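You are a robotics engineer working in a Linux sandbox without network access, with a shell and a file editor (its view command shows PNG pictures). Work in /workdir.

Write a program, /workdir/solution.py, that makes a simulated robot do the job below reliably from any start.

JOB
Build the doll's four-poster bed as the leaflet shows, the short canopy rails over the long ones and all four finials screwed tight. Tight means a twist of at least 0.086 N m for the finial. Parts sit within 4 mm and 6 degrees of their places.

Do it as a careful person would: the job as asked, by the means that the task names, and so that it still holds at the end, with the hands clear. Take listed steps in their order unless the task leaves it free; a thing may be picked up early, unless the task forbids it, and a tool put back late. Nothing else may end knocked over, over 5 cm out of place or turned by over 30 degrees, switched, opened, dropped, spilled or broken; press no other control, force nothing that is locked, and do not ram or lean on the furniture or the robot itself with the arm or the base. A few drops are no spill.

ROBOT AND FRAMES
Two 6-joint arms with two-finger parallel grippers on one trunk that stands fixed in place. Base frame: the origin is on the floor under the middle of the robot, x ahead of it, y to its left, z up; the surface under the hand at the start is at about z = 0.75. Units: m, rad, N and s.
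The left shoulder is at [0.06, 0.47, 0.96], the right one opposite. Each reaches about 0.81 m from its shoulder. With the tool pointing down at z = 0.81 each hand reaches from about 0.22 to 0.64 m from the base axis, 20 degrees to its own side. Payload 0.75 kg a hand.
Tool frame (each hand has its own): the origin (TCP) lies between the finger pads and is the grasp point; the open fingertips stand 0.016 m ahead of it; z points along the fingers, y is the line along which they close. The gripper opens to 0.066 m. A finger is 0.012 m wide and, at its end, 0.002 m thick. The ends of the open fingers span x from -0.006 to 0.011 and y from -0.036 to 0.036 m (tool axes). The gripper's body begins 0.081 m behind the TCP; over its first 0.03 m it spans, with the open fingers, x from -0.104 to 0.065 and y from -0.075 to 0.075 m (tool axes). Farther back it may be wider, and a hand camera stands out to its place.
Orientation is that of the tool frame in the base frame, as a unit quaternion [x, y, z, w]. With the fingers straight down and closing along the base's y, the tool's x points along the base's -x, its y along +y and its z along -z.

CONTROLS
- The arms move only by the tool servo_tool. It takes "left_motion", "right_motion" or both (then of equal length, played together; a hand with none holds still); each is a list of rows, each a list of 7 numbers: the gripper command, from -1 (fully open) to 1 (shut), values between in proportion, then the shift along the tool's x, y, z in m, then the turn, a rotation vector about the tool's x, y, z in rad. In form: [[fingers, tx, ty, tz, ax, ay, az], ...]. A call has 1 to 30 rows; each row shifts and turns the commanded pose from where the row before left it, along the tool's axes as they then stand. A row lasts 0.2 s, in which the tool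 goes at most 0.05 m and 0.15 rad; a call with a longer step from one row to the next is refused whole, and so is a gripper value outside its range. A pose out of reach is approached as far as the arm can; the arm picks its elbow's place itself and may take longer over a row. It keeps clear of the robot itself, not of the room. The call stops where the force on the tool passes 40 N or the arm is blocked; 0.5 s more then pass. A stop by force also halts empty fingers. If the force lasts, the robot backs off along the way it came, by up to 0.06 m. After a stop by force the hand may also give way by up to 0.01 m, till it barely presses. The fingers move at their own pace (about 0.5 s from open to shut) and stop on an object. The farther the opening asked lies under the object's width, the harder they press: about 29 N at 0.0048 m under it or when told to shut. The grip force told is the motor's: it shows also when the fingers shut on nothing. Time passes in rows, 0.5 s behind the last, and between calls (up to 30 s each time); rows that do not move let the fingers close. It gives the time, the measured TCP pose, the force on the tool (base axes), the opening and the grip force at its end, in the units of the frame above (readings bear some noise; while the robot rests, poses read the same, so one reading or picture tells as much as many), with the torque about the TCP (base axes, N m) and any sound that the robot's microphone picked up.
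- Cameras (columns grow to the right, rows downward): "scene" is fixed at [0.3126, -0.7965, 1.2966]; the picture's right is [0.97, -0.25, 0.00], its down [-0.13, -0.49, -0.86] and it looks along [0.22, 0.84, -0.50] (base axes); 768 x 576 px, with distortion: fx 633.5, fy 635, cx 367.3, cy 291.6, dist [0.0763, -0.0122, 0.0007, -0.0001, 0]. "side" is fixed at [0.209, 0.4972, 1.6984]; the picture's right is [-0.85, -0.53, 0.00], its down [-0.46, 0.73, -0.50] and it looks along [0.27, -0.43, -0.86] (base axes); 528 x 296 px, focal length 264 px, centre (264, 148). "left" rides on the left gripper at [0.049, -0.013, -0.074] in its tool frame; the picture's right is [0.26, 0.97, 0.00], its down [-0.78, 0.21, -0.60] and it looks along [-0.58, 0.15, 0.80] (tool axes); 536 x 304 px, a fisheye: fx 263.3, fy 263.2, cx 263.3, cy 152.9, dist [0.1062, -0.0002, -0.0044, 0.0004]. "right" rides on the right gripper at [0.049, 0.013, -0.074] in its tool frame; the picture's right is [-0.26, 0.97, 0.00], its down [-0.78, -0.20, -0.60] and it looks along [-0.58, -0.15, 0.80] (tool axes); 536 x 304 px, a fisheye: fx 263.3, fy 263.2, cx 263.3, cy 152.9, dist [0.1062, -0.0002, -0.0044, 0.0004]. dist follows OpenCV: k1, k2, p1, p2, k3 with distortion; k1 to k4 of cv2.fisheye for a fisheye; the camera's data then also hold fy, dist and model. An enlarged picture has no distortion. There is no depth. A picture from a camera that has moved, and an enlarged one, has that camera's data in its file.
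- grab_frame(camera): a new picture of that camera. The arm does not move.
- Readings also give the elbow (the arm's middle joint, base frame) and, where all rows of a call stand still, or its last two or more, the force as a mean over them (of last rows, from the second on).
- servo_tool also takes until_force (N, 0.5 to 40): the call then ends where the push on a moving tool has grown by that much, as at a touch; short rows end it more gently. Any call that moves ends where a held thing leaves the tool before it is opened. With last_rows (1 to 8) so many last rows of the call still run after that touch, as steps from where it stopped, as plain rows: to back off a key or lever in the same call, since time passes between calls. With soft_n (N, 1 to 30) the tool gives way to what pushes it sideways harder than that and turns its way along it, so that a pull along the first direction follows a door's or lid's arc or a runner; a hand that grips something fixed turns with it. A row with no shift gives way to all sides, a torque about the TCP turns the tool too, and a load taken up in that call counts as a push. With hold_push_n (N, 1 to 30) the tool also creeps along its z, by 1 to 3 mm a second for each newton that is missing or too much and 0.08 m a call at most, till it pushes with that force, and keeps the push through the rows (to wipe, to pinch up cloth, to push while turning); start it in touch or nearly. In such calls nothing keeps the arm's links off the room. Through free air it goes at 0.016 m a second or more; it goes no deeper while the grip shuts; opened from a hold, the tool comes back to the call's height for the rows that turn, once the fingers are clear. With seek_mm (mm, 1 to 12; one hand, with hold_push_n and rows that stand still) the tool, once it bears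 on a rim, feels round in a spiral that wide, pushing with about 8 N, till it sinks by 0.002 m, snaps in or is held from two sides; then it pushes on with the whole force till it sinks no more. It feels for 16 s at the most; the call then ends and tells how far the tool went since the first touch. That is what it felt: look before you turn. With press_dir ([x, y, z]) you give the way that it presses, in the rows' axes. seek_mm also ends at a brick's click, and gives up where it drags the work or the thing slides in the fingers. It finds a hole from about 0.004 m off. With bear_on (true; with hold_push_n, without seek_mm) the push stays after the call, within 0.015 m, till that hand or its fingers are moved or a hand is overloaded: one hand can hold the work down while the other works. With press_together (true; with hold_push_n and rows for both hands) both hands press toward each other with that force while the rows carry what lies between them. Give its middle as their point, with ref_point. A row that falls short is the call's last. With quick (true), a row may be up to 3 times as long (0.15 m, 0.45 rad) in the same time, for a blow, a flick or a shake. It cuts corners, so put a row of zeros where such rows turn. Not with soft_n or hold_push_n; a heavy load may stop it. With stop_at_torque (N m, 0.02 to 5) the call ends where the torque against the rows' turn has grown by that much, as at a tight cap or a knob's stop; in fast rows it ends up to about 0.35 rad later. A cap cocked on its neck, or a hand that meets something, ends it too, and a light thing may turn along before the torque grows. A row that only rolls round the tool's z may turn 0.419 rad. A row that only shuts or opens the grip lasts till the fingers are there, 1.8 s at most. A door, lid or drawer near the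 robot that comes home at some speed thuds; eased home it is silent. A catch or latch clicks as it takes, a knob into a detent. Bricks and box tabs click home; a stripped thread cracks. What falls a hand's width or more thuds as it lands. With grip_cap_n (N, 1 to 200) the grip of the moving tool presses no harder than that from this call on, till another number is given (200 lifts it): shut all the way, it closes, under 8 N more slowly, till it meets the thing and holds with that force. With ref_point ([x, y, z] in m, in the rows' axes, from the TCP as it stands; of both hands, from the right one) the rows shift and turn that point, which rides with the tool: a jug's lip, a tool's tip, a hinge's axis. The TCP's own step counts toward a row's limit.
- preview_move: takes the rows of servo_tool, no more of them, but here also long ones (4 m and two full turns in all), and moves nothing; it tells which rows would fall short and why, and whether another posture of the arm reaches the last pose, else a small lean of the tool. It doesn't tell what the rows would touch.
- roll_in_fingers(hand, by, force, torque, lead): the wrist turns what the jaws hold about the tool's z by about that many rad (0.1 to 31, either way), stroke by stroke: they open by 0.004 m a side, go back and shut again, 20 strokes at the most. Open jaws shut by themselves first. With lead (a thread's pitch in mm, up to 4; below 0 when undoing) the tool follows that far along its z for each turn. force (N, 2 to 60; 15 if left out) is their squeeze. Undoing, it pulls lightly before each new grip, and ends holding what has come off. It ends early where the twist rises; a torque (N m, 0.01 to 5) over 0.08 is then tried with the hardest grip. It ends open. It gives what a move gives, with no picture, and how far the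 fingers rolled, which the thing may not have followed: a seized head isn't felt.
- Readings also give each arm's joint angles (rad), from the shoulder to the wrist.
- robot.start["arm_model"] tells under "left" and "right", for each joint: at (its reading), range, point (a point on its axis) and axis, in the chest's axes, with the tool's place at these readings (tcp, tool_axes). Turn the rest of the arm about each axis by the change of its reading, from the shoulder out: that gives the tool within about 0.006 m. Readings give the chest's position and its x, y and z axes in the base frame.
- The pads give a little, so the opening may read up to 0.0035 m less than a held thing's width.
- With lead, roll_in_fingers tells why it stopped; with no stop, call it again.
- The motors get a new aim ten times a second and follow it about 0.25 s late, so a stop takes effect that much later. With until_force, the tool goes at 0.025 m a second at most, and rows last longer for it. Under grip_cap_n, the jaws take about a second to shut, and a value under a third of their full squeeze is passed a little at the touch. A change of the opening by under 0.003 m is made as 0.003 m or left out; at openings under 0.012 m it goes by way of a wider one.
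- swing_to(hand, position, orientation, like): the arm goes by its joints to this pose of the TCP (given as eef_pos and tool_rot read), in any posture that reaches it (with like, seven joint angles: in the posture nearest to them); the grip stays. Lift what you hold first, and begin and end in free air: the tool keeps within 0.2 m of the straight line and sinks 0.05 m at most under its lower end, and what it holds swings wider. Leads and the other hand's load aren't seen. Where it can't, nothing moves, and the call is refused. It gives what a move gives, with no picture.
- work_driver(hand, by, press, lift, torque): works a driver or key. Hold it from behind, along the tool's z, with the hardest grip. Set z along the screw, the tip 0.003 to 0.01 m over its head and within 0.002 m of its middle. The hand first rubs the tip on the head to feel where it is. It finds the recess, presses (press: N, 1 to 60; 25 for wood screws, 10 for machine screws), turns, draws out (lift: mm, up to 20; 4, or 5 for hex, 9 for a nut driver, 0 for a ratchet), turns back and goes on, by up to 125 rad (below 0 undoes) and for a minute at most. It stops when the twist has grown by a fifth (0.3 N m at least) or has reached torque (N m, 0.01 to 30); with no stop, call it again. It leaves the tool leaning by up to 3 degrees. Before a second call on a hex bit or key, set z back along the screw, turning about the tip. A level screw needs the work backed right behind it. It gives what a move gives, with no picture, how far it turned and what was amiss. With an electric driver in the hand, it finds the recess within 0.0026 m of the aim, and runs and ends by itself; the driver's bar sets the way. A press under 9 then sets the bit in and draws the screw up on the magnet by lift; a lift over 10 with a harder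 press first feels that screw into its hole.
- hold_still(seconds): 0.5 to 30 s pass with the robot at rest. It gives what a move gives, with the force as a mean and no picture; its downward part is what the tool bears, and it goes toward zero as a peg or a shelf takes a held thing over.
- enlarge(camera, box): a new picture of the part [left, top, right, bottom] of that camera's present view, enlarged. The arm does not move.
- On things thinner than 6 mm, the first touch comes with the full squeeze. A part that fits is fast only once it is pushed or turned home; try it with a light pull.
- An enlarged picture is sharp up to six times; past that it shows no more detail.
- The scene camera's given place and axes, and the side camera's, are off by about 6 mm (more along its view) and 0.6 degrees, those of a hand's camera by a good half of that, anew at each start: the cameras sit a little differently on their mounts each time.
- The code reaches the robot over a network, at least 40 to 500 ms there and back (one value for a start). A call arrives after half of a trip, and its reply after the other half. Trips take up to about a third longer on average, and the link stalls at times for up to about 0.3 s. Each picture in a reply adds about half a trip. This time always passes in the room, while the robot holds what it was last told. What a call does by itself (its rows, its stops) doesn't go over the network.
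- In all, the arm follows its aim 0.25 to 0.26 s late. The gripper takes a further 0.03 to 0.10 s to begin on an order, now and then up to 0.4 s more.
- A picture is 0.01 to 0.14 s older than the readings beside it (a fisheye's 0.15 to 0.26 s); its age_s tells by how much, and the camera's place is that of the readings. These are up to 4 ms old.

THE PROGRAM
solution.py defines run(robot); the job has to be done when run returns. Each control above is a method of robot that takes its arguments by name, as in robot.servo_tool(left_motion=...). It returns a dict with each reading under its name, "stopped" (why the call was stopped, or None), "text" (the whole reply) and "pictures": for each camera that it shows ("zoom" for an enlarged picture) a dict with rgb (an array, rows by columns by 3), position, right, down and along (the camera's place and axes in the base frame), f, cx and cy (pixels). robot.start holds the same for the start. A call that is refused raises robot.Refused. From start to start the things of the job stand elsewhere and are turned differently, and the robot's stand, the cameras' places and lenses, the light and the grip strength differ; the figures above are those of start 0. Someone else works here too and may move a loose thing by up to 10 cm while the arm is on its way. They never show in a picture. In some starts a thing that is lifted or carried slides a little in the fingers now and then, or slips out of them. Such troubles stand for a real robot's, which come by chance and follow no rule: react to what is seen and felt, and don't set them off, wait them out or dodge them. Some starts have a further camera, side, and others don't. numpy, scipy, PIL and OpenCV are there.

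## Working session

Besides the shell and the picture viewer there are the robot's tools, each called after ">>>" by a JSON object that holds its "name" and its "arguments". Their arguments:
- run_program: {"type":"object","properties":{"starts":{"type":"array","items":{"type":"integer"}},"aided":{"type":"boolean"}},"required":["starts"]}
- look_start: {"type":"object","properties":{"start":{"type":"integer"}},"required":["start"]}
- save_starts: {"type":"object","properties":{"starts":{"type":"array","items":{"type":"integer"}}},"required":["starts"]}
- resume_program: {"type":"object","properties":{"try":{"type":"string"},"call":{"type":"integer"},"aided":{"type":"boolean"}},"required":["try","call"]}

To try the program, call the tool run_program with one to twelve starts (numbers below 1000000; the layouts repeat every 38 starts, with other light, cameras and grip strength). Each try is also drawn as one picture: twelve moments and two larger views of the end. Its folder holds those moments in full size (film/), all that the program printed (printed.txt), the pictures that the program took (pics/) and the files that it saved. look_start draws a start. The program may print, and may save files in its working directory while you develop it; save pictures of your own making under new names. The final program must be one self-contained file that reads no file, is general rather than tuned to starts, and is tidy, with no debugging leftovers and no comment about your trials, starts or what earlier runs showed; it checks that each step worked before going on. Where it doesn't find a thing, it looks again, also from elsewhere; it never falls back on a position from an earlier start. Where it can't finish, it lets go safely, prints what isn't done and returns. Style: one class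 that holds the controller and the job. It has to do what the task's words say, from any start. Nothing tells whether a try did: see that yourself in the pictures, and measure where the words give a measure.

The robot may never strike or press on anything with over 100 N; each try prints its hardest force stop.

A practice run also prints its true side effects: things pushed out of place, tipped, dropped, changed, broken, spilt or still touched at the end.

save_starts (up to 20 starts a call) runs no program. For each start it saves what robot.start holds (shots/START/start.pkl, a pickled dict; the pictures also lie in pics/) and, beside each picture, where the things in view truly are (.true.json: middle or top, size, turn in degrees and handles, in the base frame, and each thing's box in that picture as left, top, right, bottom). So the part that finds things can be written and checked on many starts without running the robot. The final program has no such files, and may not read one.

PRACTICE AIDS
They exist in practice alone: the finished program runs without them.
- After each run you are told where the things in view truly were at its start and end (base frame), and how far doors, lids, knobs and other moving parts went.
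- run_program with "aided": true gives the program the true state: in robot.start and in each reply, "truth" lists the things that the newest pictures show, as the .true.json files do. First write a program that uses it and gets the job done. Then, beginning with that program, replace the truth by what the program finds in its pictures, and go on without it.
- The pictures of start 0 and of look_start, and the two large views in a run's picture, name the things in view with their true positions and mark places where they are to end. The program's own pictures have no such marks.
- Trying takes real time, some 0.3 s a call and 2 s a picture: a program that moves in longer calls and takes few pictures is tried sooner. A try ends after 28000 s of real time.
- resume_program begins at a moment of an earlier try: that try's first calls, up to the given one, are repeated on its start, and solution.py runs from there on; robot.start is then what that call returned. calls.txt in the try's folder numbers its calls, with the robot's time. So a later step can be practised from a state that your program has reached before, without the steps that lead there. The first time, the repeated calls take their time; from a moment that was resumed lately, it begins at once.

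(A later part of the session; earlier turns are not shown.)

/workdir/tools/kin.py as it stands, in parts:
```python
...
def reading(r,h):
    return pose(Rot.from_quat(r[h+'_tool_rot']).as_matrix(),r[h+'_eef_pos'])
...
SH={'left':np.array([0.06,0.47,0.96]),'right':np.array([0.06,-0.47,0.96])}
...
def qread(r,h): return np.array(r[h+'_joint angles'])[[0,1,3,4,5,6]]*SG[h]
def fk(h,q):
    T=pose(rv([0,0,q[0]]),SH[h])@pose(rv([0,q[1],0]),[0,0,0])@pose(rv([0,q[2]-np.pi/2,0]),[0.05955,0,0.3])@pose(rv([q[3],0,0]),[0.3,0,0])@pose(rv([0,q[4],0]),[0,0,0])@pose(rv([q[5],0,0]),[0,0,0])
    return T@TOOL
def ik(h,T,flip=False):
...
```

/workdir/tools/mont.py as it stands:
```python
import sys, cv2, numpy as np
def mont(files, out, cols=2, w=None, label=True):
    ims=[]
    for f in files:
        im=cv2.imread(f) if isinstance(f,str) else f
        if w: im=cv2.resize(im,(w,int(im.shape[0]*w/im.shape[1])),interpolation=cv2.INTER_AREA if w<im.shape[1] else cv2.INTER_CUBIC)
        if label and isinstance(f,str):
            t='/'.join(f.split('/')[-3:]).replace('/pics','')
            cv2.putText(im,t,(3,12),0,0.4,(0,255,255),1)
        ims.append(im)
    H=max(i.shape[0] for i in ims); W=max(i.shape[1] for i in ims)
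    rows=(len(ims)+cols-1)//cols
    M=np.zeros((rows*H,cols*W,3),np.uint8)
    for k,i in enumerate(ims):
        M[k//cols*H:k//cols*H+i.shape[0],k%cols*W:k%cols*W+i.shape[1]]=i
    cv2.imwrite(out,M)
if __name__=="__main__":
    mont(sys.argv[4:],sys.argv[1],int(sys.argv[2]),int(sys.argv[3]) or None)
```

View /workdir/tmp/a.png

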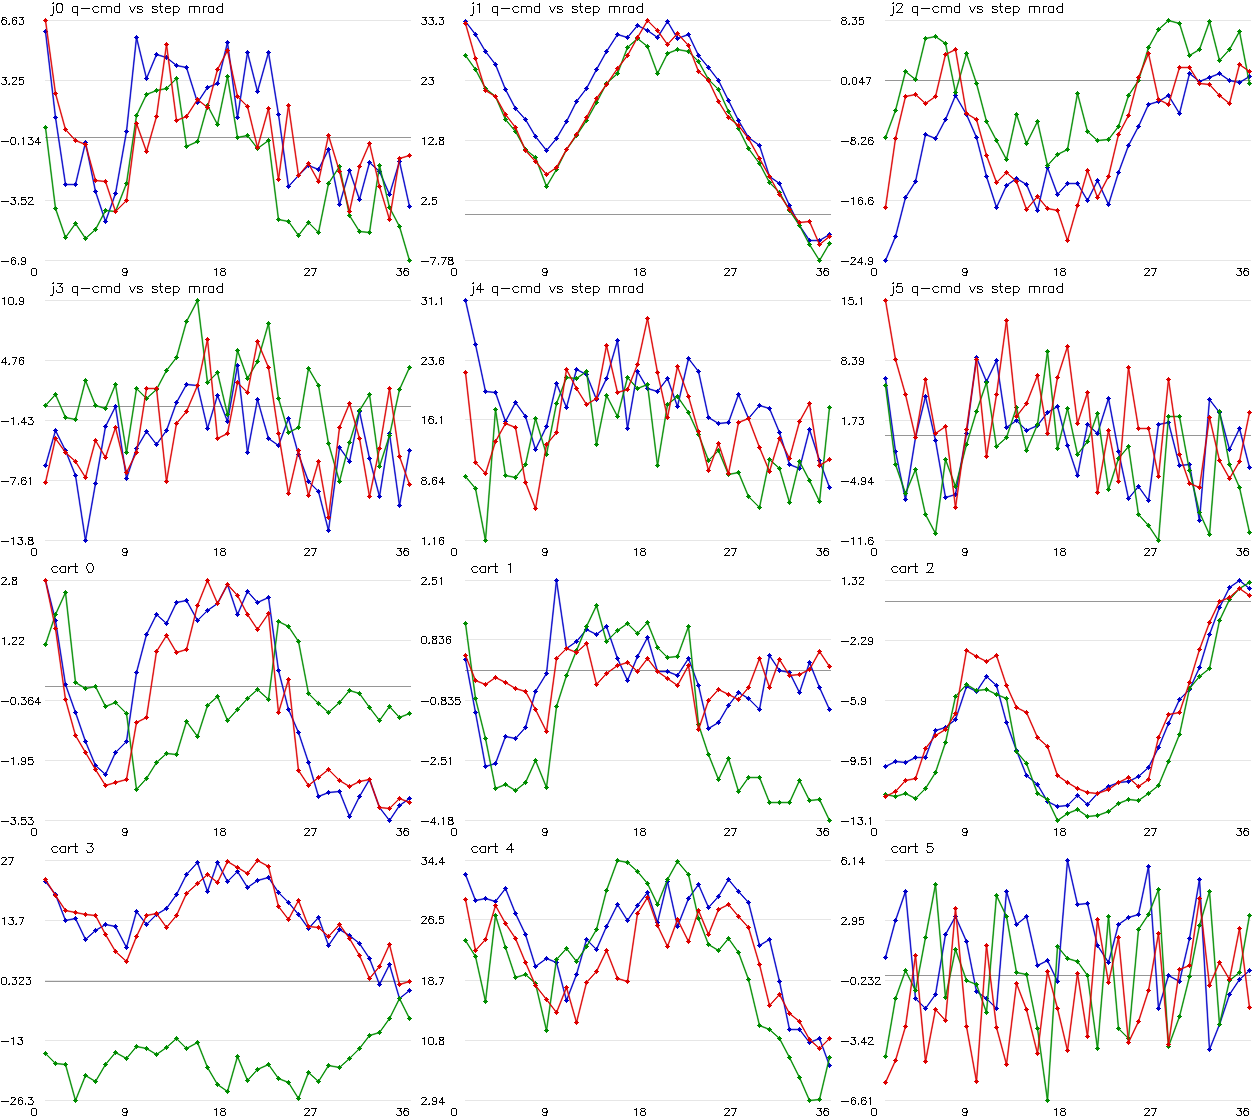

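```bash
cd /workdir && mkdir -p src && cat > src/10_geom.py <<'EOF'
import itertools
from types import SimpleNamespace as Record

import cv2
import numpy as np
from scipy.spatial import ConvexHull

MM = 0.001
EX, EY, EZ = np.eye(3)


# ---------------------------------------------------------------- rigid motions

def unit(v):
    return v / np.maximum(np.linalg.norm(v, axis=-1, keepdims=True), 1e-12)


def rot(vector):
    """Rotation matrix of a rotation vector."""
    return cv2.Rodrigues(np.asarray(vector, float))[0]


def rotvec(R):
    """Rotation vector of a rotation matrix or pose."""
    v = np.array([R[2, 1] - R[1, 2], R[0, 2] - R[2, 0], R[1, 0] - R[0, 1]]) / 2
    sin, cos = np.linalg.norm(v), (R[0, 0] + R[1, 1] + R[2, 2] - 1) / 2
    if cos < -0.99:
        return cv2.Rodrigues(np.ascontiguousarray(R[:3, :3]))[0].ravel()
    return v if sin < 1e-9 else v * np.arctan2(sin, cos) / sin


def pose(R=None, p=(0, 0, 0)):
    T = np.eye(4)
    T[:3, 3] = p
    if R is not None:
        T[:3, :3] = R
    return T


def shift(x, y, z):
    return pose(None, (x, y, z))


def turn(axis, angle):
    return pose(rot(np.multiply(axis, angle)))


def inv(T):
    return pose(T[:3, :3].T, -T[:3, :3].T @ T[:3, 3])


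def apply(T, points):
    return np.asarray(points) @ T[:3, :3].T + T[:3, 3]


def skew(v):
    return np.array([[0, -v[2], v[1]], [v[2], 0, -v[0]], [-v[1], v[0], 0]])


def nudge(step):
    """Pose of a small shift and turn."""
    return pose(rot(step[3:]), step[:3])


def adjoint(T):
    """Carries a small shift and turn from the axes of T into the axes that T is given in."""
    R = T[:3, :3]
    return np.block([[R, skew(T[:3, 3]) @ R], [np.zeros((3, 3)), R]])


# ---------------------------------------------------------------- shapes (built in mm)

def solid(corners, material):
    """A convex piece, as its corners and its bounding planes."""
    corners = np.asarray(corners, float) * MM
    planes = np.unique(ConvexHull(corners).equations.round(7), axis=0)
    return Record(corners=corners, planes=planes, material=material)


def edge(a, b, normal_a, normal_b):
    """Samples of a sharp edge: point, tangent and the normals of its two faces."""
    a, b = np.asarray(a, float), np.asarray(b, float)
    count = max(1, int(np.linalg.norm(b - a) / 1.2))
    points = a + np.outer((np.arange(count) + 0.5) / count, b - a)
    return np.c_[points * MM, np.tile(np.r_[unit(b - a), normal_a, normal_b], (count, 1))]


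def box(centre, size):
    return np.array([np.subtract(centre, np.divide(size, 2)), np.add(centre, np.divide(size, 2))])


def slab(x, y, length, width, bottom, top):
    return box((x, y, (bottom + top) / 2), (length, width, top - bottom))


def carve(block, cut):
    """The boxes that remain of a box when another is cut out of it."""
    if np.any(np.minimum(block[1], cut[1]) <= np.maximum(block[0], cut[0])):
        return [block]
    rest, block = [], block.copy()
    for axis, side in itertools.product((2, 0, 1), (0, 1)):
        if block[0, axis] < cut[side, axis] < block[1, axis]:
            rest.append(block.copy())
            rest[-1][1 - side, axis] = block[side, axis] = cut[side, axis]
    return rest


def blocks(material, boxes, cuts=()):
    """A piece made of upright boxes, less the boxes cut out of them."""
    for cut in cuts:
        boxes = [rest for block in boxes for rest in carve(block, cut)]
    bounds = np.array(boxes)
    edges = []
    for axis in range(3):
        u, v = np.eye(3)[(axis + 1) % 3], np.eye(3)[(axis + 2) % 3]
        w, stops = np.eye(3)[axis], np.unique(bounds[:, :, axis].round(5))
        lines = {(round(b[i] @ u, 5), round(b[j] @ v, 5)) for b in boxes for i in (0, 1) for j in (0, 1)}
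        quarters = np.array([(1, 1), (1, -1), (-1, 1), (-1, -1)])
        for a, b in sorted(lines):
            foot = a * u + b * v
            probes = foot + np.outer((stops[1:] + stops[:-1]) / 2, w)[:, None] + 0.001 * quarters @ [u, v]
            probes = probes[:, :, None]
            filled = ((probes > bounds[:, 0]) & (probes < bounds[:, 1])).all(-1).any(-1)
            for pattern, run in itertools.groupby(range(len(filled)), lambda k: tuple(filled[k])):
                if sum(pattern) == 1:
                    run, (su, sv) = list(run), -quarters[np.argmax(pattern)]
                    edges.append(edge(foot + stops[run[0]] * w, foot + stops[run[-1] + 1] * w, su * u, sv * v))
    solids = [solid(list(itertools.product(*block.T)), material) for block in boxes]
    return Record(solids=solids, edges=edges, flanks=[])


def plate(material, contour, thickness):
    """A convex board: its contour runs anticlockwise in y and z, its thickness lies along x."""
    ring = np.array([(0, y, z) for y, z in contour], float)
    half = EX * thickness / 2
    edges = [edge(a + side * half, b + side * half, unit(np.cross(b - a, EX)), side * EX)
             for a, b in zip(ring, np.roll(ring, -1, 0)) for side in (1, -1)]
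    return Record(solids=[solid(np.r_[ring + half, ring - half], material)], edges=edges, flanks=[])


def circle(x, z, radius, normal_a, normal_b):
    """Samples of a round edge about an upright axis; its normals are given as (outward, upward)."""
    angle = np.linspace(0, 2 * np.pi, max(24, int(5 * radius)), endpoint=False)
    out = np.c_[np.cos(angle), np.sin(angle), 0 * angle]
    return np.c_[(out * radius + (x, 0, z)) * MM, np.cross(EZ, out),
                 out * normal_a[0] + EZ * normal_a[1], out * normal_b[0] + EZ * normal_b[1]]


def turned(material, profile, rims=()):
    """A piece turned about z from (height, radius) pairs; rims are the pairs that show as sharp edges."""
    profile = np.array(profile, float)
    angle = np.linspace(0, 2 * np.pi, 12, endpoint=False)
    out = np.c_[np.cos(angle), np.sin(angle), 0 * angle]
    solids, flanks, normals = [], [], [(0, -1)]
    for (z0, r0), (z1, r1) in zip(profile, profile[1:]):
        solids.append(solid(np.r_[out * r0 + EZ * z0, out * r1 + EZ * z1], material))
        count = max(1, int((z1 - z0) / 1.2))
        part = (np.arange(count) + 0.5) / count
        slope = (r1 - r0) / (z1 - z0)
        flanks.append(np.c_[(z0 + part * (z1 - z0)) * MM, (r0 + part * (r1 - r0)) * MM, np.full(count, slope)])
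        normals.append(unit(np.array([1, -slope])))
    normals.append((0, 1))
    edges = [circle(0, *profile[k], normals[:-1][k], normals[1:][k]) for k in rims]
    return Record(solids=solids, edges=edges, flanks=flanks)


def shape(*pieces, marks=()):
    """Joins pieces, and further edges, into the model of one thing."""
    solids = [s for piece in pieces for s in piece.solids]
    edges = [e for piece in pieces for e in piece.edges] + list(marks)
    flanks = [f for piece in pieces for f in piece.flanks]
    corners = np.vstack([s.corners for s in solids])
    return Record(
        solids=solids, bounds=np.array([corners.min(0), corners.max(0)]),
        planes=np.vstack([s.planes for s in solids]).astype(np.float32),
        firsts=np.cumsum([0] + [len(s.planes) for s in solids[:-1]]),
        materials=np.array([s.material for s in solids]),
        edges=np.vstack(edges + [np.zeros((0, 12))]), flanks=np.vstack(flanks + [np.zeros((0, 3))]),
        lines=np.repeat(np.arange(len(edges) + 2 * len(flanks)), [len(e) for e in edges + flanks + flanks]))


def outline(model, eye):
    """Points, tangents and line numbers of the edges and silhouettes that face an eye (model's axes)."""
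    e = model.edges
    sight = unit(eye - e[:, :3])
    facing = np.maximum((sight * e[:, 6:9]).sum(1), (sight * e[:, 9:]).sum(1)) > 0.05
    points, tangents, keep = [e[:, :3]], [e[:, 3:6]], [facing]
    z, radius, slope = model.flanks.T
    cos = (radius + slope * (eye[2] - z)) / max(np.hypot(eye[0], eye[1]), 1e-9)
    for side in (1, -1):
        angle = np.arctan2(eye[1], eye[0]) + side * np.arccos(np.clip(cos, -1, 1))
        out = np.c_[np.cos(angle), np.sin(angle), 0 * angle]
        points.append(out * radius[:, None] + np.outer(z, EZ))
        tangents.append(unit(out * slope[:, None] + EZ))
        keep.append(np.abs(cos) < 0.98)
    keep = np.concatenate(keep)
    return np.vstack(points)[keep], np.vstack(tangents)[keep], model.lines[keep]


def trace(model, eye, rays):
    """How far along each ray (in its own lengths) the model is first hit, and the material there."""
    depth, material = np.full(len(rays), np.inf), np.zeros(len(rays), int)
    steps = (model.bounds[:, None] - eye) / np.where(rays == 0, 1e-12, rays)
    near = np.flatnonzero(np.maximum(steps.min(0).max(1), 0) < steps.max(0).min(1))
    if len(near):
        normals = model.planes[:, :3]
        rate = normals @ rays[near].T.astype(np.float32) + np.float32(1e-12)
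        at = -(normals @ eye + model.planes[:, 3]).astype(np.float32)[:, None] / rate
        enter = np.maximum.reduceat(np.where(rate < 0, at, 0), model.firsts)
        leave = np.minimum.reduceat(np.where(rate > 0, at, 1e9), model.firsts)
        enter[enter >= leave] = np.inf
        depth[near], material[near] = enter.min(0), model.materials[enter.argmin(0)]
    return depth, material


def distance(model, points, within=0.06):
    """About how far points lie outside the model (below zero inside it)."""
    result = np.linalg.norm(np.maximum(0, np.maximum(model.bounds[0] - points, points - model.bounds[1])), axis=1)
    near = np.flatnonzero(result < within)
    if len(near):
        height = model.planes[:, :3] @ points[near].T.astype(np.float32) + model.planes[:, 3:]
        exact = np.maximum.reduceat(height, model.firsts).min(0)
        result[near] = np.where(result[near] > 0, np.maximum(exact, result[near]), exact)
    return result
EOF
cat > tools/fit0.py <<'EOF'
# offline single-picture pose fitting used to measure geometry
import sys,pickle; sys.path.insert(0,'/workdir/tools')
import kin
exec(open('/workdir/src/10_geom.py').read())
from scipy.ndimage import gaussian_filter1d, maximum_filter1d
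D0=dict(bz=18,rw=18,rb=24,rt=56,ew=18,eb=24,et=56,m=11,sl=80,sw=9,p1=30,p2=90,pw=28,pl=165,pz=50,bw=26)
def frame(d):
    B=[slab(sx*135,sy*80,d['bw'],d['bw'],d['bz'],60) for sx in(1,-1) for sy in(1,-1)]+[slab(0,s*80,250,d['rw'],d['rb'],d['rt']) for s in(1,-1)]+[slab(s*135,0,d['ew'],140,d['eb'],d['et']) for s in(1,-1)]
    C=[slab(sx*135,sy*80,d['m'],d['m'],44,70) for sx in(1,-1) for sy in(1,-1)]+[slab(s*135,0,d['sw'],d['sl'],42,70) for s in(1,-1)]+[slab(s*d[p],0,d['pw'],d['pl'],d['pz'],70) for s in(1,-1) for p in('p1','p2')]
    return shape(blocks(1,B,C))
def campose(p):
    U,_,V=np.linalg.svd(np.array([p['right'],p['down'],p['along']]).T); return pose(U@V,p['position'])
def proj(p,X): return X[:,:2]/X[:,2:]*p['f']+[p['cx']-0.5,p['cy']-0.5]
def samples(p,M,T,mask,step=6):
    eye=inv(T)[:3,3]; P,t,l=outline(M,eye); X=apply(T,P); uv=proj(p,X); H,W=p['rgb'].shape[:2]
    ok=(X[:,2]>0.02)&(uv>3).all(1)&(uv<[W-4,H-4]).all(1); P,t,l,X,uv=[a[ok] for a in(P,t,l,X,uv)]
    _,i=np.unique(np.c_[l,uv//step],axis=0,return_index=True); P,t,l,X,uv=[a[i] for a in(P,t,l,X,uv)]
    d,_=trace(M,eye,P-eye); ok=((1-d)*np.linalg.norm(P-eye,axis=1)<0.0005)&~mask[uv[:,1].astype(int),uv[:,0].astype(int)]
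    P,t,l,X,uv=[a[ok] for a in(P,t,l,X,uv)]
    tt=unit(proj(p,apply(T,P+1e-4*t))-uv); n=np.c_[-tt[:,1],tt[:,0]]
    g=np.c_[n,-(n*X[:,:2]).sum(1)/X[:,2]]*p['f']/X[:,2:]; g=g@T[:3,:3]
    return Record(P=P,t=t,l=l,X=X,uv=uv,n=n,tt=tt,g=g,J=np.c_[g,np.cross(P,g)])
def prof(img,S,R):
    k=np.arange(-R-1,R+2); out=0
    for o in(-2,0,2):
        U=(S.uv[:,None]+S.n[:,None]*k[:,None]+o*S.tt[:,None]).astype(np.float32)
        out=out+cv2.remap(img,U[...,0],U[...,1],cv2.INTER_LINEAR,borderMode=cv2.BORDER_REPLICATE)/3
    return out[:,2:]-out[:,:-2]
def peaks(G,R,d,s):
    pk=np.zeros_like(G,bool); pk[:,1:-1]=(G[:,1:-1]>=G[:,:-2])&(G[:,1:-1]>G[:,2:])&(G[:,1:-1]>6)
    k=np.arange(-R,R+1); sc=pk*np.sqrt(G)*np.exp(-0.5*((k-d[:,None])/s)**2); i=np.clip(sc.argmax(1),1,2*R-1); r=np.arange(len(G))
    a,b,c=G[r,i-1],G[r,i],G[r,i+1]; off=0.5*(a-c)/np.minimum(a-2*b+c,-1e-6)
    return i-R+np.clip(off,-1,1), (sc.max(1)>0.05)*np.minimum(1,b/25)
def darkmask(rgb):
    a=cv2.GaussianBlur(rgb,(0,0),1.5).astype(int); m=((a[...,0]-a[...,2]<12)&(a.max(2)<80)).astype(np.uint8)
    m=cv2.morphologyEx(m,cv2.MORPH_OPEN,np.ones((15,15))); return cv2.dilate(m,np.ones((21,21)))>0
rng=np.random.default_rng(0)
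def cem(J,G,R,L):
    mu=np.zeros(L.shape[1]); C=np.eye(len(mu)); A=J@L; r=np.arange(len(G))*(2*R+1)
    for it in range(9):
        s=max(1.,0.3*np.sqrt(np.mean(((A@C)*A).sum(1))))
        Gs=gaussian_filter1d(maximum_filter1d(G,int(s)|1,axis=1),s*0.6,axis=1).ravel()
        Z=mu+rng.standard_normal((600,len(mu)))@np.linalg.cholesky(C).T
        sc=Gs[r+np.clip(np.rint(Z@A.T).astype(int)+R,0,2*R)].mean(1)
        E=Z[np.argsort(-sc)[:40]]; mu=E[:15].mean(0); C=0.7*np.cov(E.T)+0.15*C
    return L@mu
def fit(p,M,T,Lcam=None,mask=None,n=2,prior=None):
    img=cv2.GaussianBlur(p['rgb'].astype(np.float32),(0,0),0.7)
    if mask is None: mask=darkmask(p['rgb'])
    if Lcam is not None:
      red=np.clip(((img[...,0]-img[...,1])-0.8*(img[...,1]-img[...,2]))/(img[...,0]+15),0.03,0.17).astype(np.float32)
      for k in range(n+1):
        S=samples(p,M,T,mask,12); L=adjoint(inv(T))@Lcam*[1,0.3,0.08,0.08][k]; R=int(3*np.sqrt(((S.J@L)**2).sum(1).mean()))+4
        G=np.linalg.norm(prof(img,S,R),axis=2); G=G/(G+20)
        if k<2: G=G*0.5+np.abs(prof(red,S,R))*12
        T=T@nudge(cem(S.J,G,R,L))
    for s in(3,2,1.5,1,1):
        S=samples(p,M,T,mask); R=8; G=np.linalg.norm(prof(img,S,R),axis=2); x=np.zeros(6)
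        for it in range(4):
            d,w=peaks(G,R,S.J@x,s); w=w/(1+((d-S.J@x)/(0.6*s))**2)**2
            H=(S.J.T*w)@S.J+(np.eye(6) if prior is None else np.diag(1/np.square(prior))); x=np.linalg.solve(H,(S.J.T*w)@d)
        T=T@nudge(x)
    S.d=d-S.J@x; S.w=w; S.H=H; S.q=np.mean((np.abs(S.d)<0.8)&(w>0.02))
    return T,S
def draw(p,S,z=2):
    im=cv2.resize(p['rgb'][...,::-1],None,fx=z,fy=z,interpolation=cv2.INTER_CUBIC)
    for u,w in zip(S.uv,getattr(S,'w',np.ones(len(S.uv)))): cv2.circle(im,tuple(np.rint(((u+0.5)*z-0.5)*4).astype(int)),4,(0,255,0) if w>0.2 else (255,255,0),-1,cv2.LINE_AA,2)
    return im
def truthpose(t): return pose(rot(EZ*np.radians(t['yaw'])),[*t['centre'][:2],t['foot_top_z'][0]])
EOF
cat > tmp/t.py <<'EOF'
import sys; sys.path.insert(0,'tools')
from fit0 import *
import json
p=json.load(open('runs/002_start0/pics/006_zoom.json')); p['rgb']=cv2.imread('runs/002_start0/pics/006_zoom.png')[...,::-1].copy()
M=frame(D0); F=pose(rot(EZ*np.radians(-94)),[0.512,0.051,0.75])
T,S=fit(p,M,inv(campose(p))@F,np.diag([.005]*3+[.01]*3),np.zeros(p['rgb'].shape[:2],bool)); print(S.q,len(S.d),len(M.solids))
cv2.imwrite('tmp/a.png',draw(p,S))
EOF
time python3 tmp/t.py
```

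```text
0.2790368271954674 1412 50
real	0m0.656s
user	0m1.024s
sys	0m0.063s
```

View /workdir/tmp/a.png

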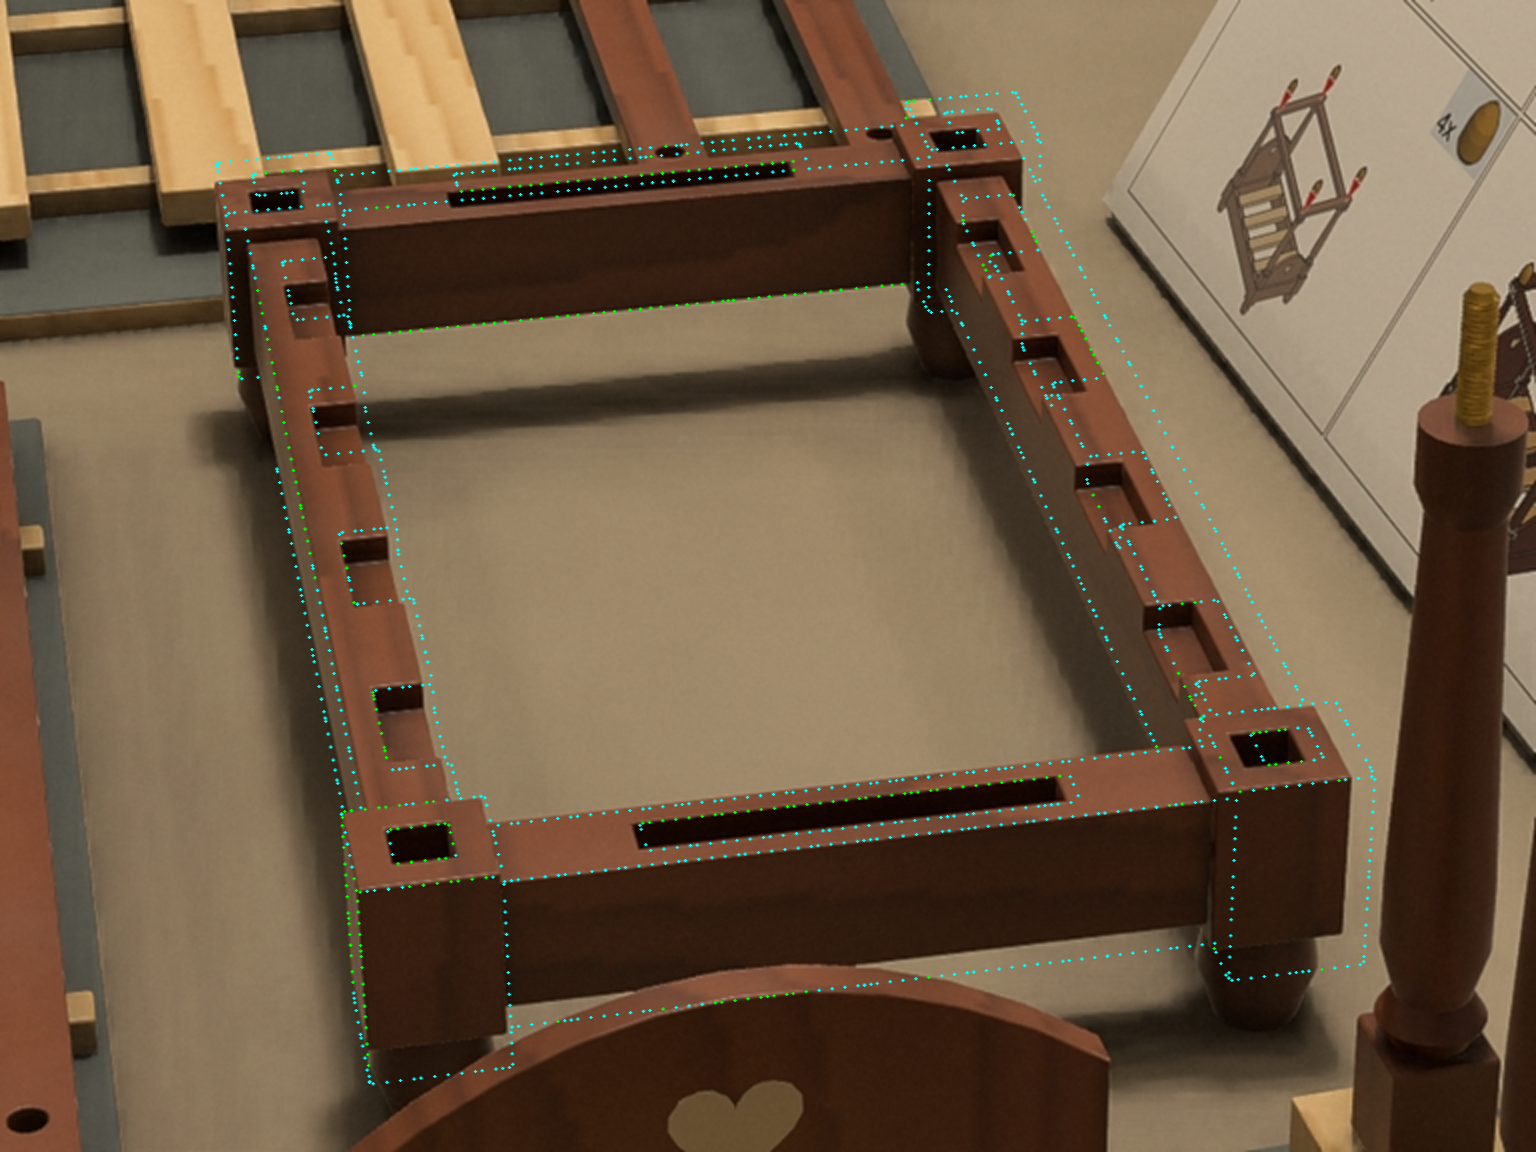

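```bash
cd /workdir && cat > tmp/t.py <<'EOF'
import sys; sys.path.insert(0,'tools')
from fit0 import *
import json
np.set_printoptions(precision=2,suppress=True,linewidth=200)
p=json.load(open('runs/002_start0/pics/006_zoom.json'))
U=np.array([(342,810),(358,891),(500,877),(481,799),(1187,720),(1314,707),(1351,777),(1221,792),(216,182),(224,230),(1001,113),(1022,159)])/2.
P=np.array([(122,-93,60),(148,-93,60),(148,-67,60),(122,-67,60),(122,67,60),(122,93,60),(148,93,60),(148,67,60),(-148,-93,60),(-122,-93,60),(-148,93,60),(-122,93,60)],float)
K=np.array([[p['f'],0,p['cx']],[0,p['f'],p['cy']],[0,0,1]])
_,r,t=cv2.solvePnP(P,U,K,None); T=pose(rot(r.ravel()),t.ravel()); print(proj(p,apply(T,P))+.5-U)
def back(u,ax,val):
    C=inv(T); d=C[:3,:3]@np.linalg.solve(K,[u[0]/2,u[1]/2,1]); return C[:3,3]+d*(val-C[ax,3])/d[ax]
for n,u,ax,v in[('blockbot',(1342,932),0,148),('er top',(1213,798),1,67),('er bot',(1206,921),1,67),('far er top',(912,181),1,67),('far er bot',(909,283),1,67),('sr in',(938,182),0,-122),('sr out',(1003,177),0,-122),('sl',(247,243),0,-122),('sl',(318,238),0,-122),
 ('slot',(633,823),2,56),('slot',(1064,800),2,56),('mort',(385,829),2,60),('mort',(456,855),2,60),('p',(1143,606),2,54),('p',(1193,603),2,54),('p',(1227,668),2,54),('p',(1075,466),2,54),('p',(1121,463),2,54),('p',(1152,521),2,54),('p',(1014,340),2,54),('p',(1058,336),2,54),('p',(957,223),2,54),('pb',(1143,627),1,72)]:
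    print(n,back(u,ax,v))
EOF
time python3 tmp/t.py
```

```text
[[-0.09  1.42]
 [-0.21 -0.01]
 [ 0.59 -1.14]
 [ 0.51 -0.82]
 [-1.94 -0.03]
 [ 0.58 -0.82]
 [ 1.45  0.58]
 [-1.07  0.73]
 [-0.72 -0.26]
 [ 0.27  0.46]
 [-0.66 -0.23]
 [ 1.28  0.13]]
blockbot [148.    92.47  25.29]
er top [144.29  67.    56.61]
er bot [143.11  67.    28.03]
far er top [-125.73   67.     55.14]
far er bot [-128.53   67.     27.02]
sr in [-122.     72.39   56.14]
sr out [-122.     87.91   55.91]
sl [-122.    -88.15   56.46]
sl [-122.    -72.03   56.1 ]
slot [130.09 -40.11  56.  ]
slot [138.49  39.87  56.  ]
mort [128.95 -85.83  60.  ]
mort [140.03 -74.18  60.  ]
p [70.05 72.59 54.  ]
p [70.92 82.67 54.  ]
p [96.18 82.85 54.  ]
p [11.86 72.75 54.  ]
p [12.54 82.51 54.  ]
p [37.48 82.81 54.  ]
p [-45.77  72.94  54.  ]
p [-45.67  82.85  54.  ]
p [-104.45   73.06   54.  ]
pb [72.73 72.   50.76]
real	0m0.327s
user	0m0.469s
sys	0m0.032s
```

```bash
cd /workdir && cat >> tools/fit0.py <<'EOF'
D0.update(bz=25,rw=16,rb=28,eb=28,ew=18,p1=29,p2=87,pw=27,pl=164,m=11,sw=9,sl=80)
def dimjac(build,D,keys):
    "per-dimension displaced models"
    return [build({**D,k:D[k]+0.02}) for k in keys]
def dimcols(S,Ms,T):
    from scipy.spatial import cKDTree
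    eye=inv(T)[:3,3]; cols=[]
    for M in Ms:
        P,t,l=outline(M,eye); _,i=cKDTree(np.c_[P,np.abs(t)*0.01]).query(np.c_[S.P,np.abs(S.t)*0.01])
        cols.append(np.clip(((P[i]-S.P)*S.g).sum(1)/0.02,-50,50))
    return np.array(cols).T
EOF
cat > tmp/t.py <<'EOF'
import sys; sys.path.insert(0,'tools')
from fit0 import *
from mont import mont
np.set_printoptions(precision=2,suppress=True,linewidth=200)
M=frame(D0); V=[]
for s in (0,1,5,9):
    log=pickle.load(open(f'runs/004_start{s}/log.pkl','rb'))
    F=truthpose(log[0][1]['truth'][0]); last=None
    for i,e in enumerate(log):
        if e[0]!='pic': continue
        p=e[4]['pictures']['zoom']; T0=inv(campose(p))@F; best=None
        for k in range(5):
            T,S=fit(p,M,(last@T0 if last is not None and k%2==0 else T0),np.diag([.006]*3+[.045]*3))
            if best is None or S.q>best[1].q: best=T,S
            if S.q>0.65: break
        T,S=best
        if S.q>0.6: last=T@inv(T0)
        V.append(dict(s=s,h=e[1],p=p,r=e[3],T=T,F=F,q=S.q,cmd=log[i-1][3]))
    print(s,np.array([v['q'] for v in V[-36:]]))
pickle.dump(V,open('tmp/V.pkl','wb'))
D=dict(D0); keys=[k for k in D]
for it in range(3):
    M=frame(D); Ms=dimjac(frame,D,keys); H=0;b=0
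    for v in V[::2]:
        if v['q']<0.55: continue
        T,S=fit(v['p'],M,v['T']); v['T']=T; v['q']=S.q
        A=dimcols(S,Ms,T); A=A-S.J@np.linalg.solve(S.H,(S.J.T*S.w)@A)
        H=H+(A.T*S.w)@A; b=b+(A.T*S.w)@S.d
    x=np.linalg.solve(H,b)*1.5
    for k,d in zip(keys,x): D[k]=round(float(D[k]+d),3)
    print(D, np.mean([v['q'] for v in V]))
EOF
time OMP_NUM_THREADS=1 python3 tmp/t.py
```

```text
0 [0.58 0.63 0.67 0.58 0.65 0.48 0.73 0.64 0.6  0.67 0.65 0.69 0.58 0.42 0.75 0.55 0.6  0.67 0.65 0.59 0.63 0.53 0.61 0.45 0.57 0.55 0.69 0.59 0.55 0.61 0.57 0.53 0.67 0.57 0.6  0.6 ]
1 [0.61 0.76 0.64 0.55 0.64 0.62 0.65 0.62 0.65 0.59 0.64 0.64 0.63 0.65 0.66 0.67 0.7  0.73 0.73 0.61 0.72 0.72 0.74 0.72 0.59 0.67 0.67 0.57 0.68 0.67 0.63 0.53 0.67 0.53 0.63 0.64]
5 [0.69 0.72 0.63 0.58 0.67 0.52 0.75 0.6  0.71 0.65 0.7  0.65 0.61 0.65 0.59 0.57 0.61 0.58 0.75 0.68 0.64 0.69 0.71 0.57 0.68 0.7  0.7  0.58 0.66 0.69 0.71 0.77 0.66 0.59 0.76 0.64]
9 [0.75 0.61 0.61 0.72 0.6  0.58 0.64 0.62 0.71 0.56 0.68 0.52 0.73 0.21 0.69 0.54 0.65 0.71 0.7  0.77 0.8  0.67 0.68 0.65 0.71 0.54 0.67 0.61 0.69 0.61 0.65 0.62 0.62 0.64 0.71 0.69]
{'bz': 24.639, 'rw': 15.794, 'rb': 28.399, 'rt': 55.954, 'ew': 19.306, 'eb': 28.607, 'et': 56.075, 'm': 11.472, 'sl': 80.52, 'sw': 8.758, 'p1': 28.992, 'p2': 86.941, 'pw': 26.997, 'pl': 164.143, 'pz': 49.886, 'bw': 25.822} 0.6377748101339148
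{'bz': 24.498, 'rw': 15.779, 'rb': 28.825, 'rt': 55.98, 'ew': 19.847, 'eb': 28.813, 'et': 56.123, 'm': 11.548, 'sl': 80.588, 'sw': 8.695, 'p1': 28.993, 'p2': 86.932, 'pw': 27.019, 'pl': 164.186, 'pz': 49.923, 'bw': 25.74} 0.7202194301042867
{'bz': 24.415, 'rw': 15.778, 'rb': 28.938, 'rt': 55.991, 'ew': 19.903, 'eb': 28.809, 'et': 56.146, 'm': 11.568, 'sl': 80.612, 'sw': 8.641, 'p1': 29.001, 'p2': 86.945, 'pw': 27.037, 'pl': 164.203, 'pz': 49.937, 'bw': 25.705} 0.7308598842757338
real	1m19.063s
user	1m19.136s
sys	0m1.746s
```

```bash
cd /workdir && cat >> tools/fit0.py <<'EOF'
D0.update(bz=24.3,rw=15.8,rb=28.8,eb=28.8,ew=19.9,p1=29,p2=87,pw=27,pl=164.2,m=11.6,sw=8.6,sl=80.6,bw=25.8)
EOF
cat > tmp/t.py <<'EOF'
import sys; sys.path.insert(0,'tools')
from fit0 import *
np.set_printoptions(precision=2,suppress=True,linewidth=200)
V=pickle.load(open('tmp/V.pkl','rb')); M=frame(D0)
for v in V:
    T,S=fit(v['p'],M,v['T']); T,S=fit(v['p'],M,T); v.update(T=T,q=S.q,H=S.H,rms=np.sqrt((S.w*S.d**2).sum()/S.w.sum()))
pickle.dump(V,open('tmp/V.pkl','wb'))
print(np.sort([v['q'] for v in V])[[0,1,2,3,4,10,70]],np.median([v['rms'] for v in V]))
EOF
export OMP_NUM_THREADS=1; python3 tmp/t.py
cat > tmp/cal.py <<'EOF'
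import sys; sys.path.insert(0,'tools')
from fit0 import *
from scipy.optimize import least_squares
np.set_printoptions(precision=2,suppress=True,linewidth=220)
V=[v for v in pickle.load(open('tmp/V.pkl','rb')) if v['q']>0.58]
XC={}
for h in('left','right'):
    A=np.array([inv(kin.reading(v['r'],h))@campose(v['p']) for v in V if v['h']==h]); B=np.array([inv(kin.fk(h,kin.qread(v['r'],h)))@campose(v['p']) for v in V if v['h']==h])
    for Z in(A,B):
        z=np.array([np.r_[a[:3,3],rotvec(a)] for a in Z])*1e3; print(h,z.mean(0),z.std(0))
    z=np.array([np.r_[a[:3,3],rotvec(a)] for a in A]).mean(0); XC[h]=nudge(z)
def frames(h,q):
    T=[pose(rot(EZ*q[0]),kin.SH[h])]
    for R,p in((EY*q[1],0*EX),(EY*(q[2]-np.pi/2),[0.05955,0,0.3]),(EX*q[3],[0.3,0,0]),(EY*q[4],0*EX),(EX*q[5],0*EX)): T.append(T[-1]@pose(rot(R),p))
    return T
AX=[2,1,1,0,1,0]
MASS=[(1,0.7987,[0.02,0,0.2264]),(2,0.7926*0+0.322,[0.1057,0,0]),(3,0.415,[-0.1+0.051,0.0068,0]),(4,0.115,[0.0467,0,0.0106]),(5,0.42+0.17,[0.0697+0.045,0,0.015])]
def grav(h,q):
    T=frames(h,q); tau=np.zeros(6)
    for l,m,c in MASS:
        c=apply(T[l],c)
        for j in range(l+1): tau[j]+=np.cross(c-T[j][:3,3],[0,0,-9.81*m])@T[j][:3,AX[j]]
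    return tau
if __name__=='__main__':
 for src in('cam','eef','joint'):
  for model in(0,1):
    RES=[]
    for s in(0,1,5,9):
      for h in('left','right'):
        W=[v for v in V if v['s']==s and v['h']==h]
        Q=[{'cam':lambda:kin.ik(h,campose(v['p'])@inv(XC[h])),'eef':lambda:kin.ik(h,kin.reading(v['r'],h)),'joint':lambda:kin.qread(v['r'],h)}[src]() for v in W]
        G=[grav(h,q) for q in Q]
        def res(x):
            F=W[0]['F']@nudge(np.r_[x[0],x[1],0,0,0,x[2]]); out=[]
            for v,q,g in zip(W,Q,G):
                C=kin.fk(h,q+x[3:9]+model*x[15:21]*g)@XC[h]@nudge(x[9:15])
                E=inv(F)@C@v['T']@shift(0,0,0.05); out.append(np.r_[(E[:3,3]-[0,0,.05])/0.0004,rotvec(E)/0.002])
            return np.r_[np.ravel(out),x/np.r_[.0005,.0005,.005,[.05]*6,[.004]*3,[.006]*3,[.05]*6]]
        r=least_squares(res,np.zeros(21),loss='soft_l1',x_scale=0.001); R=r.fun[:-21].reshape(-1,6)*[.4,.4,.4,2,2,2]; RES.append(R)
        if src=='cam': print(s,h,np.sqrt((R**2).mean(0)),'dq',r.x[3:9]*1e3,'cam',r.x[9:15]*1e3,'c',r.x[16:]*1e3)
    print(src,model,np.sqrt((np.vstack(RES)**2).mean(0)))
EOF
time python3 tmp/cal.py
```

```text
[0.22 0.53 0.57 0.6  0.61 0.7  0.84] 0.2039292481220693
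left [  48.75  -12.75  -74.54 -543.81 -418.39 1264.53] [0.15 0.18 0.13 1.28 1.33 1.11]
left [  48.77  -12.81  -74.46 -544.49 -418.87 1263.58] [0.27 0.25 0.26 1.08 1.25 1.24]
right [  47.8    13.36  -73.84 -447.89 -582.54 1759.12] [0.13 0.17 0.16 1.11 1.37 1.49]
right [  47.76   13.34  -73.81 -448.75 -583.6  1759.82] [0.27 0.26 0.33 1.15 1.15 1.28]
0 left [0.31 0.26 0.4  4.34 2.8  1.1 ] dq [ 19.84  -3.84   1.8  -44.68  26.41 -29.81] cam [ 1.98 -2.63  0.57 -5.72 -3.5  -3.41] c [0. 0. 0. 0. 0.]
0 right [0.69 1.06 1.34 4.88 2.64 1.16] dq [  4.18   1.52   2.18 -24.45   9.77  -3.66] cam [-0.28  2.24 -2.81  3.43  1.83  1.3 ] c [0. 0. 0. 0. 0.]
1 left [0.23 0.27 0.45 2.44 2.45 1.25] dq [-0.04  3.54 -3.23  8.25 40.76 21.17] cam [-1.99  1.12  7.49 -4.86 -1.75 -0.66] c [0. 0. 0. 0. 0.]
1 right [0.26 0.28 0.31 2.58 2.31 1.37] dq [-18.52  -0.42  -2.32  52.08 -34.07  17.58] cam [-0.18 -0.86  0.84  5.21  1.52  1.46] c [0. 0. 0. 0. 0.]
5 left [0.84 1.3  1.44 5.1  2.24 1.56] dq [-1.34  1.25 -3.52  0.36 -2.05 44.84] cam [-0.82 -1.51  1.55  0.34 -2.01 -0.71] c [0. 0. 0. 0. 0.]
5 right [0.19 0.24 0.26 1.42 2.19 0.88] dq [ 14.6    1.58   0.1  -41.67  -2.86  17.67] cam [-6.38 -3.12  0.84 -4.04  1.07  1.6 ] c [0. 0. 0. 0. 0.]
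9 left [0.2  0.24 0.45 2.78 1.86 1.01] dq [-30.14   3.65  -3.07  78.63   1.06  23.08] cam [ 3.66 -1.03  2.41 -3.72  2.8   1.98] c [0. 0. 0. 0. 0.]
9 right [0.56 0.53 0.36 2.84 2.62 0.93] dq [  3.33   3.94  -0.98 -26.3   16.62  33.01] cam [-2.82 -1.03 -8.48  0.94 -3.69 -1.55] c [0. 0. 0. 0. 0.]
cam 0 [0.48 0.66 0.77 3.54 2.41 1.18]
0 left [0.38 0.26 0.24 3.73 2.59 1.05] dq [ 21.11   1.66 -16.9  -44.86  26.45 -29.38] cam [ 1.92 -2.16 -0.11 -5.3  -3.26 -3.21] c [ -0.12   4.22  -7.19  -6.18 -21.69]
0 right [0.71 1.03 1.2  5.38 2.64 1.25] dq [  5.27  10.71 -13.41 -24.55  11.07  -3.59] cam [-0.38  2.6  -3.78  3.25  1.92  1.38] c [ -0.47   2.65  -5.66  -5.9  -16.43]
1 left [0.23 0.28 0.43 2.11 2.17 1.41] dq [-0.51  1.37 -4.14  8.61 41.14 21.25] cam [-2.01  1.02  8.04 -4.41 -1.68 -0.62] c [0.01 0.63 3.8  0.   0.57]
1 right [0.26 0.28 0.26 2.51 2.42 1.37] dq [-18.21  -2.64   7.49  51.99 -34.9   17.65] cam [-0.25 -0.76  0.67  5.31  1.49  1.45] c [ 0.23 -2.32 -1.23  1.61 -5.7 ]
5 left [0.88 1.35 1.33 5.08 2.01 1.47] dq [-1.8   2.21  1.53  0.8  -2.95 44.89] cam [-0.77 -1.34  1.1   0.26 -1.98 -0.7 ] c [ 0.07 -1.52 -3.61 -0.03 -8.71]
5 right [0.19 0.22 0.25 1.42 2.15 0.93] dq [ 14.6    3.03  -0.05 -41.6   -2.44  17.7 ] cam [-6.37 -3.13  0.9  -4.01  1.01  1.56] c [-0.16 -0.16  0.72  0.24 -2.59]
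9 left [0.12 0.25 0.28 2.09 1.38 0.96] dq [-30.82   1.11  12.01  78.83   1.08  23.03] cam [ 3.72 -1.41  3.03 -3.87  2.4   1.71] c [-0.05 -3.79  6.23  7.89 -2.76]
9 right [0.52 0.5  0.32 2.89 2.56 1.07] dq [  3.53   6.95   5.47 -26.38  17.21  33.31] cam [-2.79 -0.85 -8.6   0.98 -3.75 -1.58] c [-0.26 -2.24 -0.04 -0.72  5.71]
cam 1 [0.49 0.66 0.69 3.45 2.28 1.2 ]
eef 0 [0.45 0.68 0.8  3.48 2.65 1.4 ]
eef 1 [0.47 0.69 0.7  3.46 2.46 1.37]
joint 0 [0.54 0.75 0.81 3.55 2.44 1.46]
joint 1 [0.54 0.75 0.72 3.49 2.26 1.53]
real	0m26.843s
user	0m26.687s
sys	0m0.104s
```

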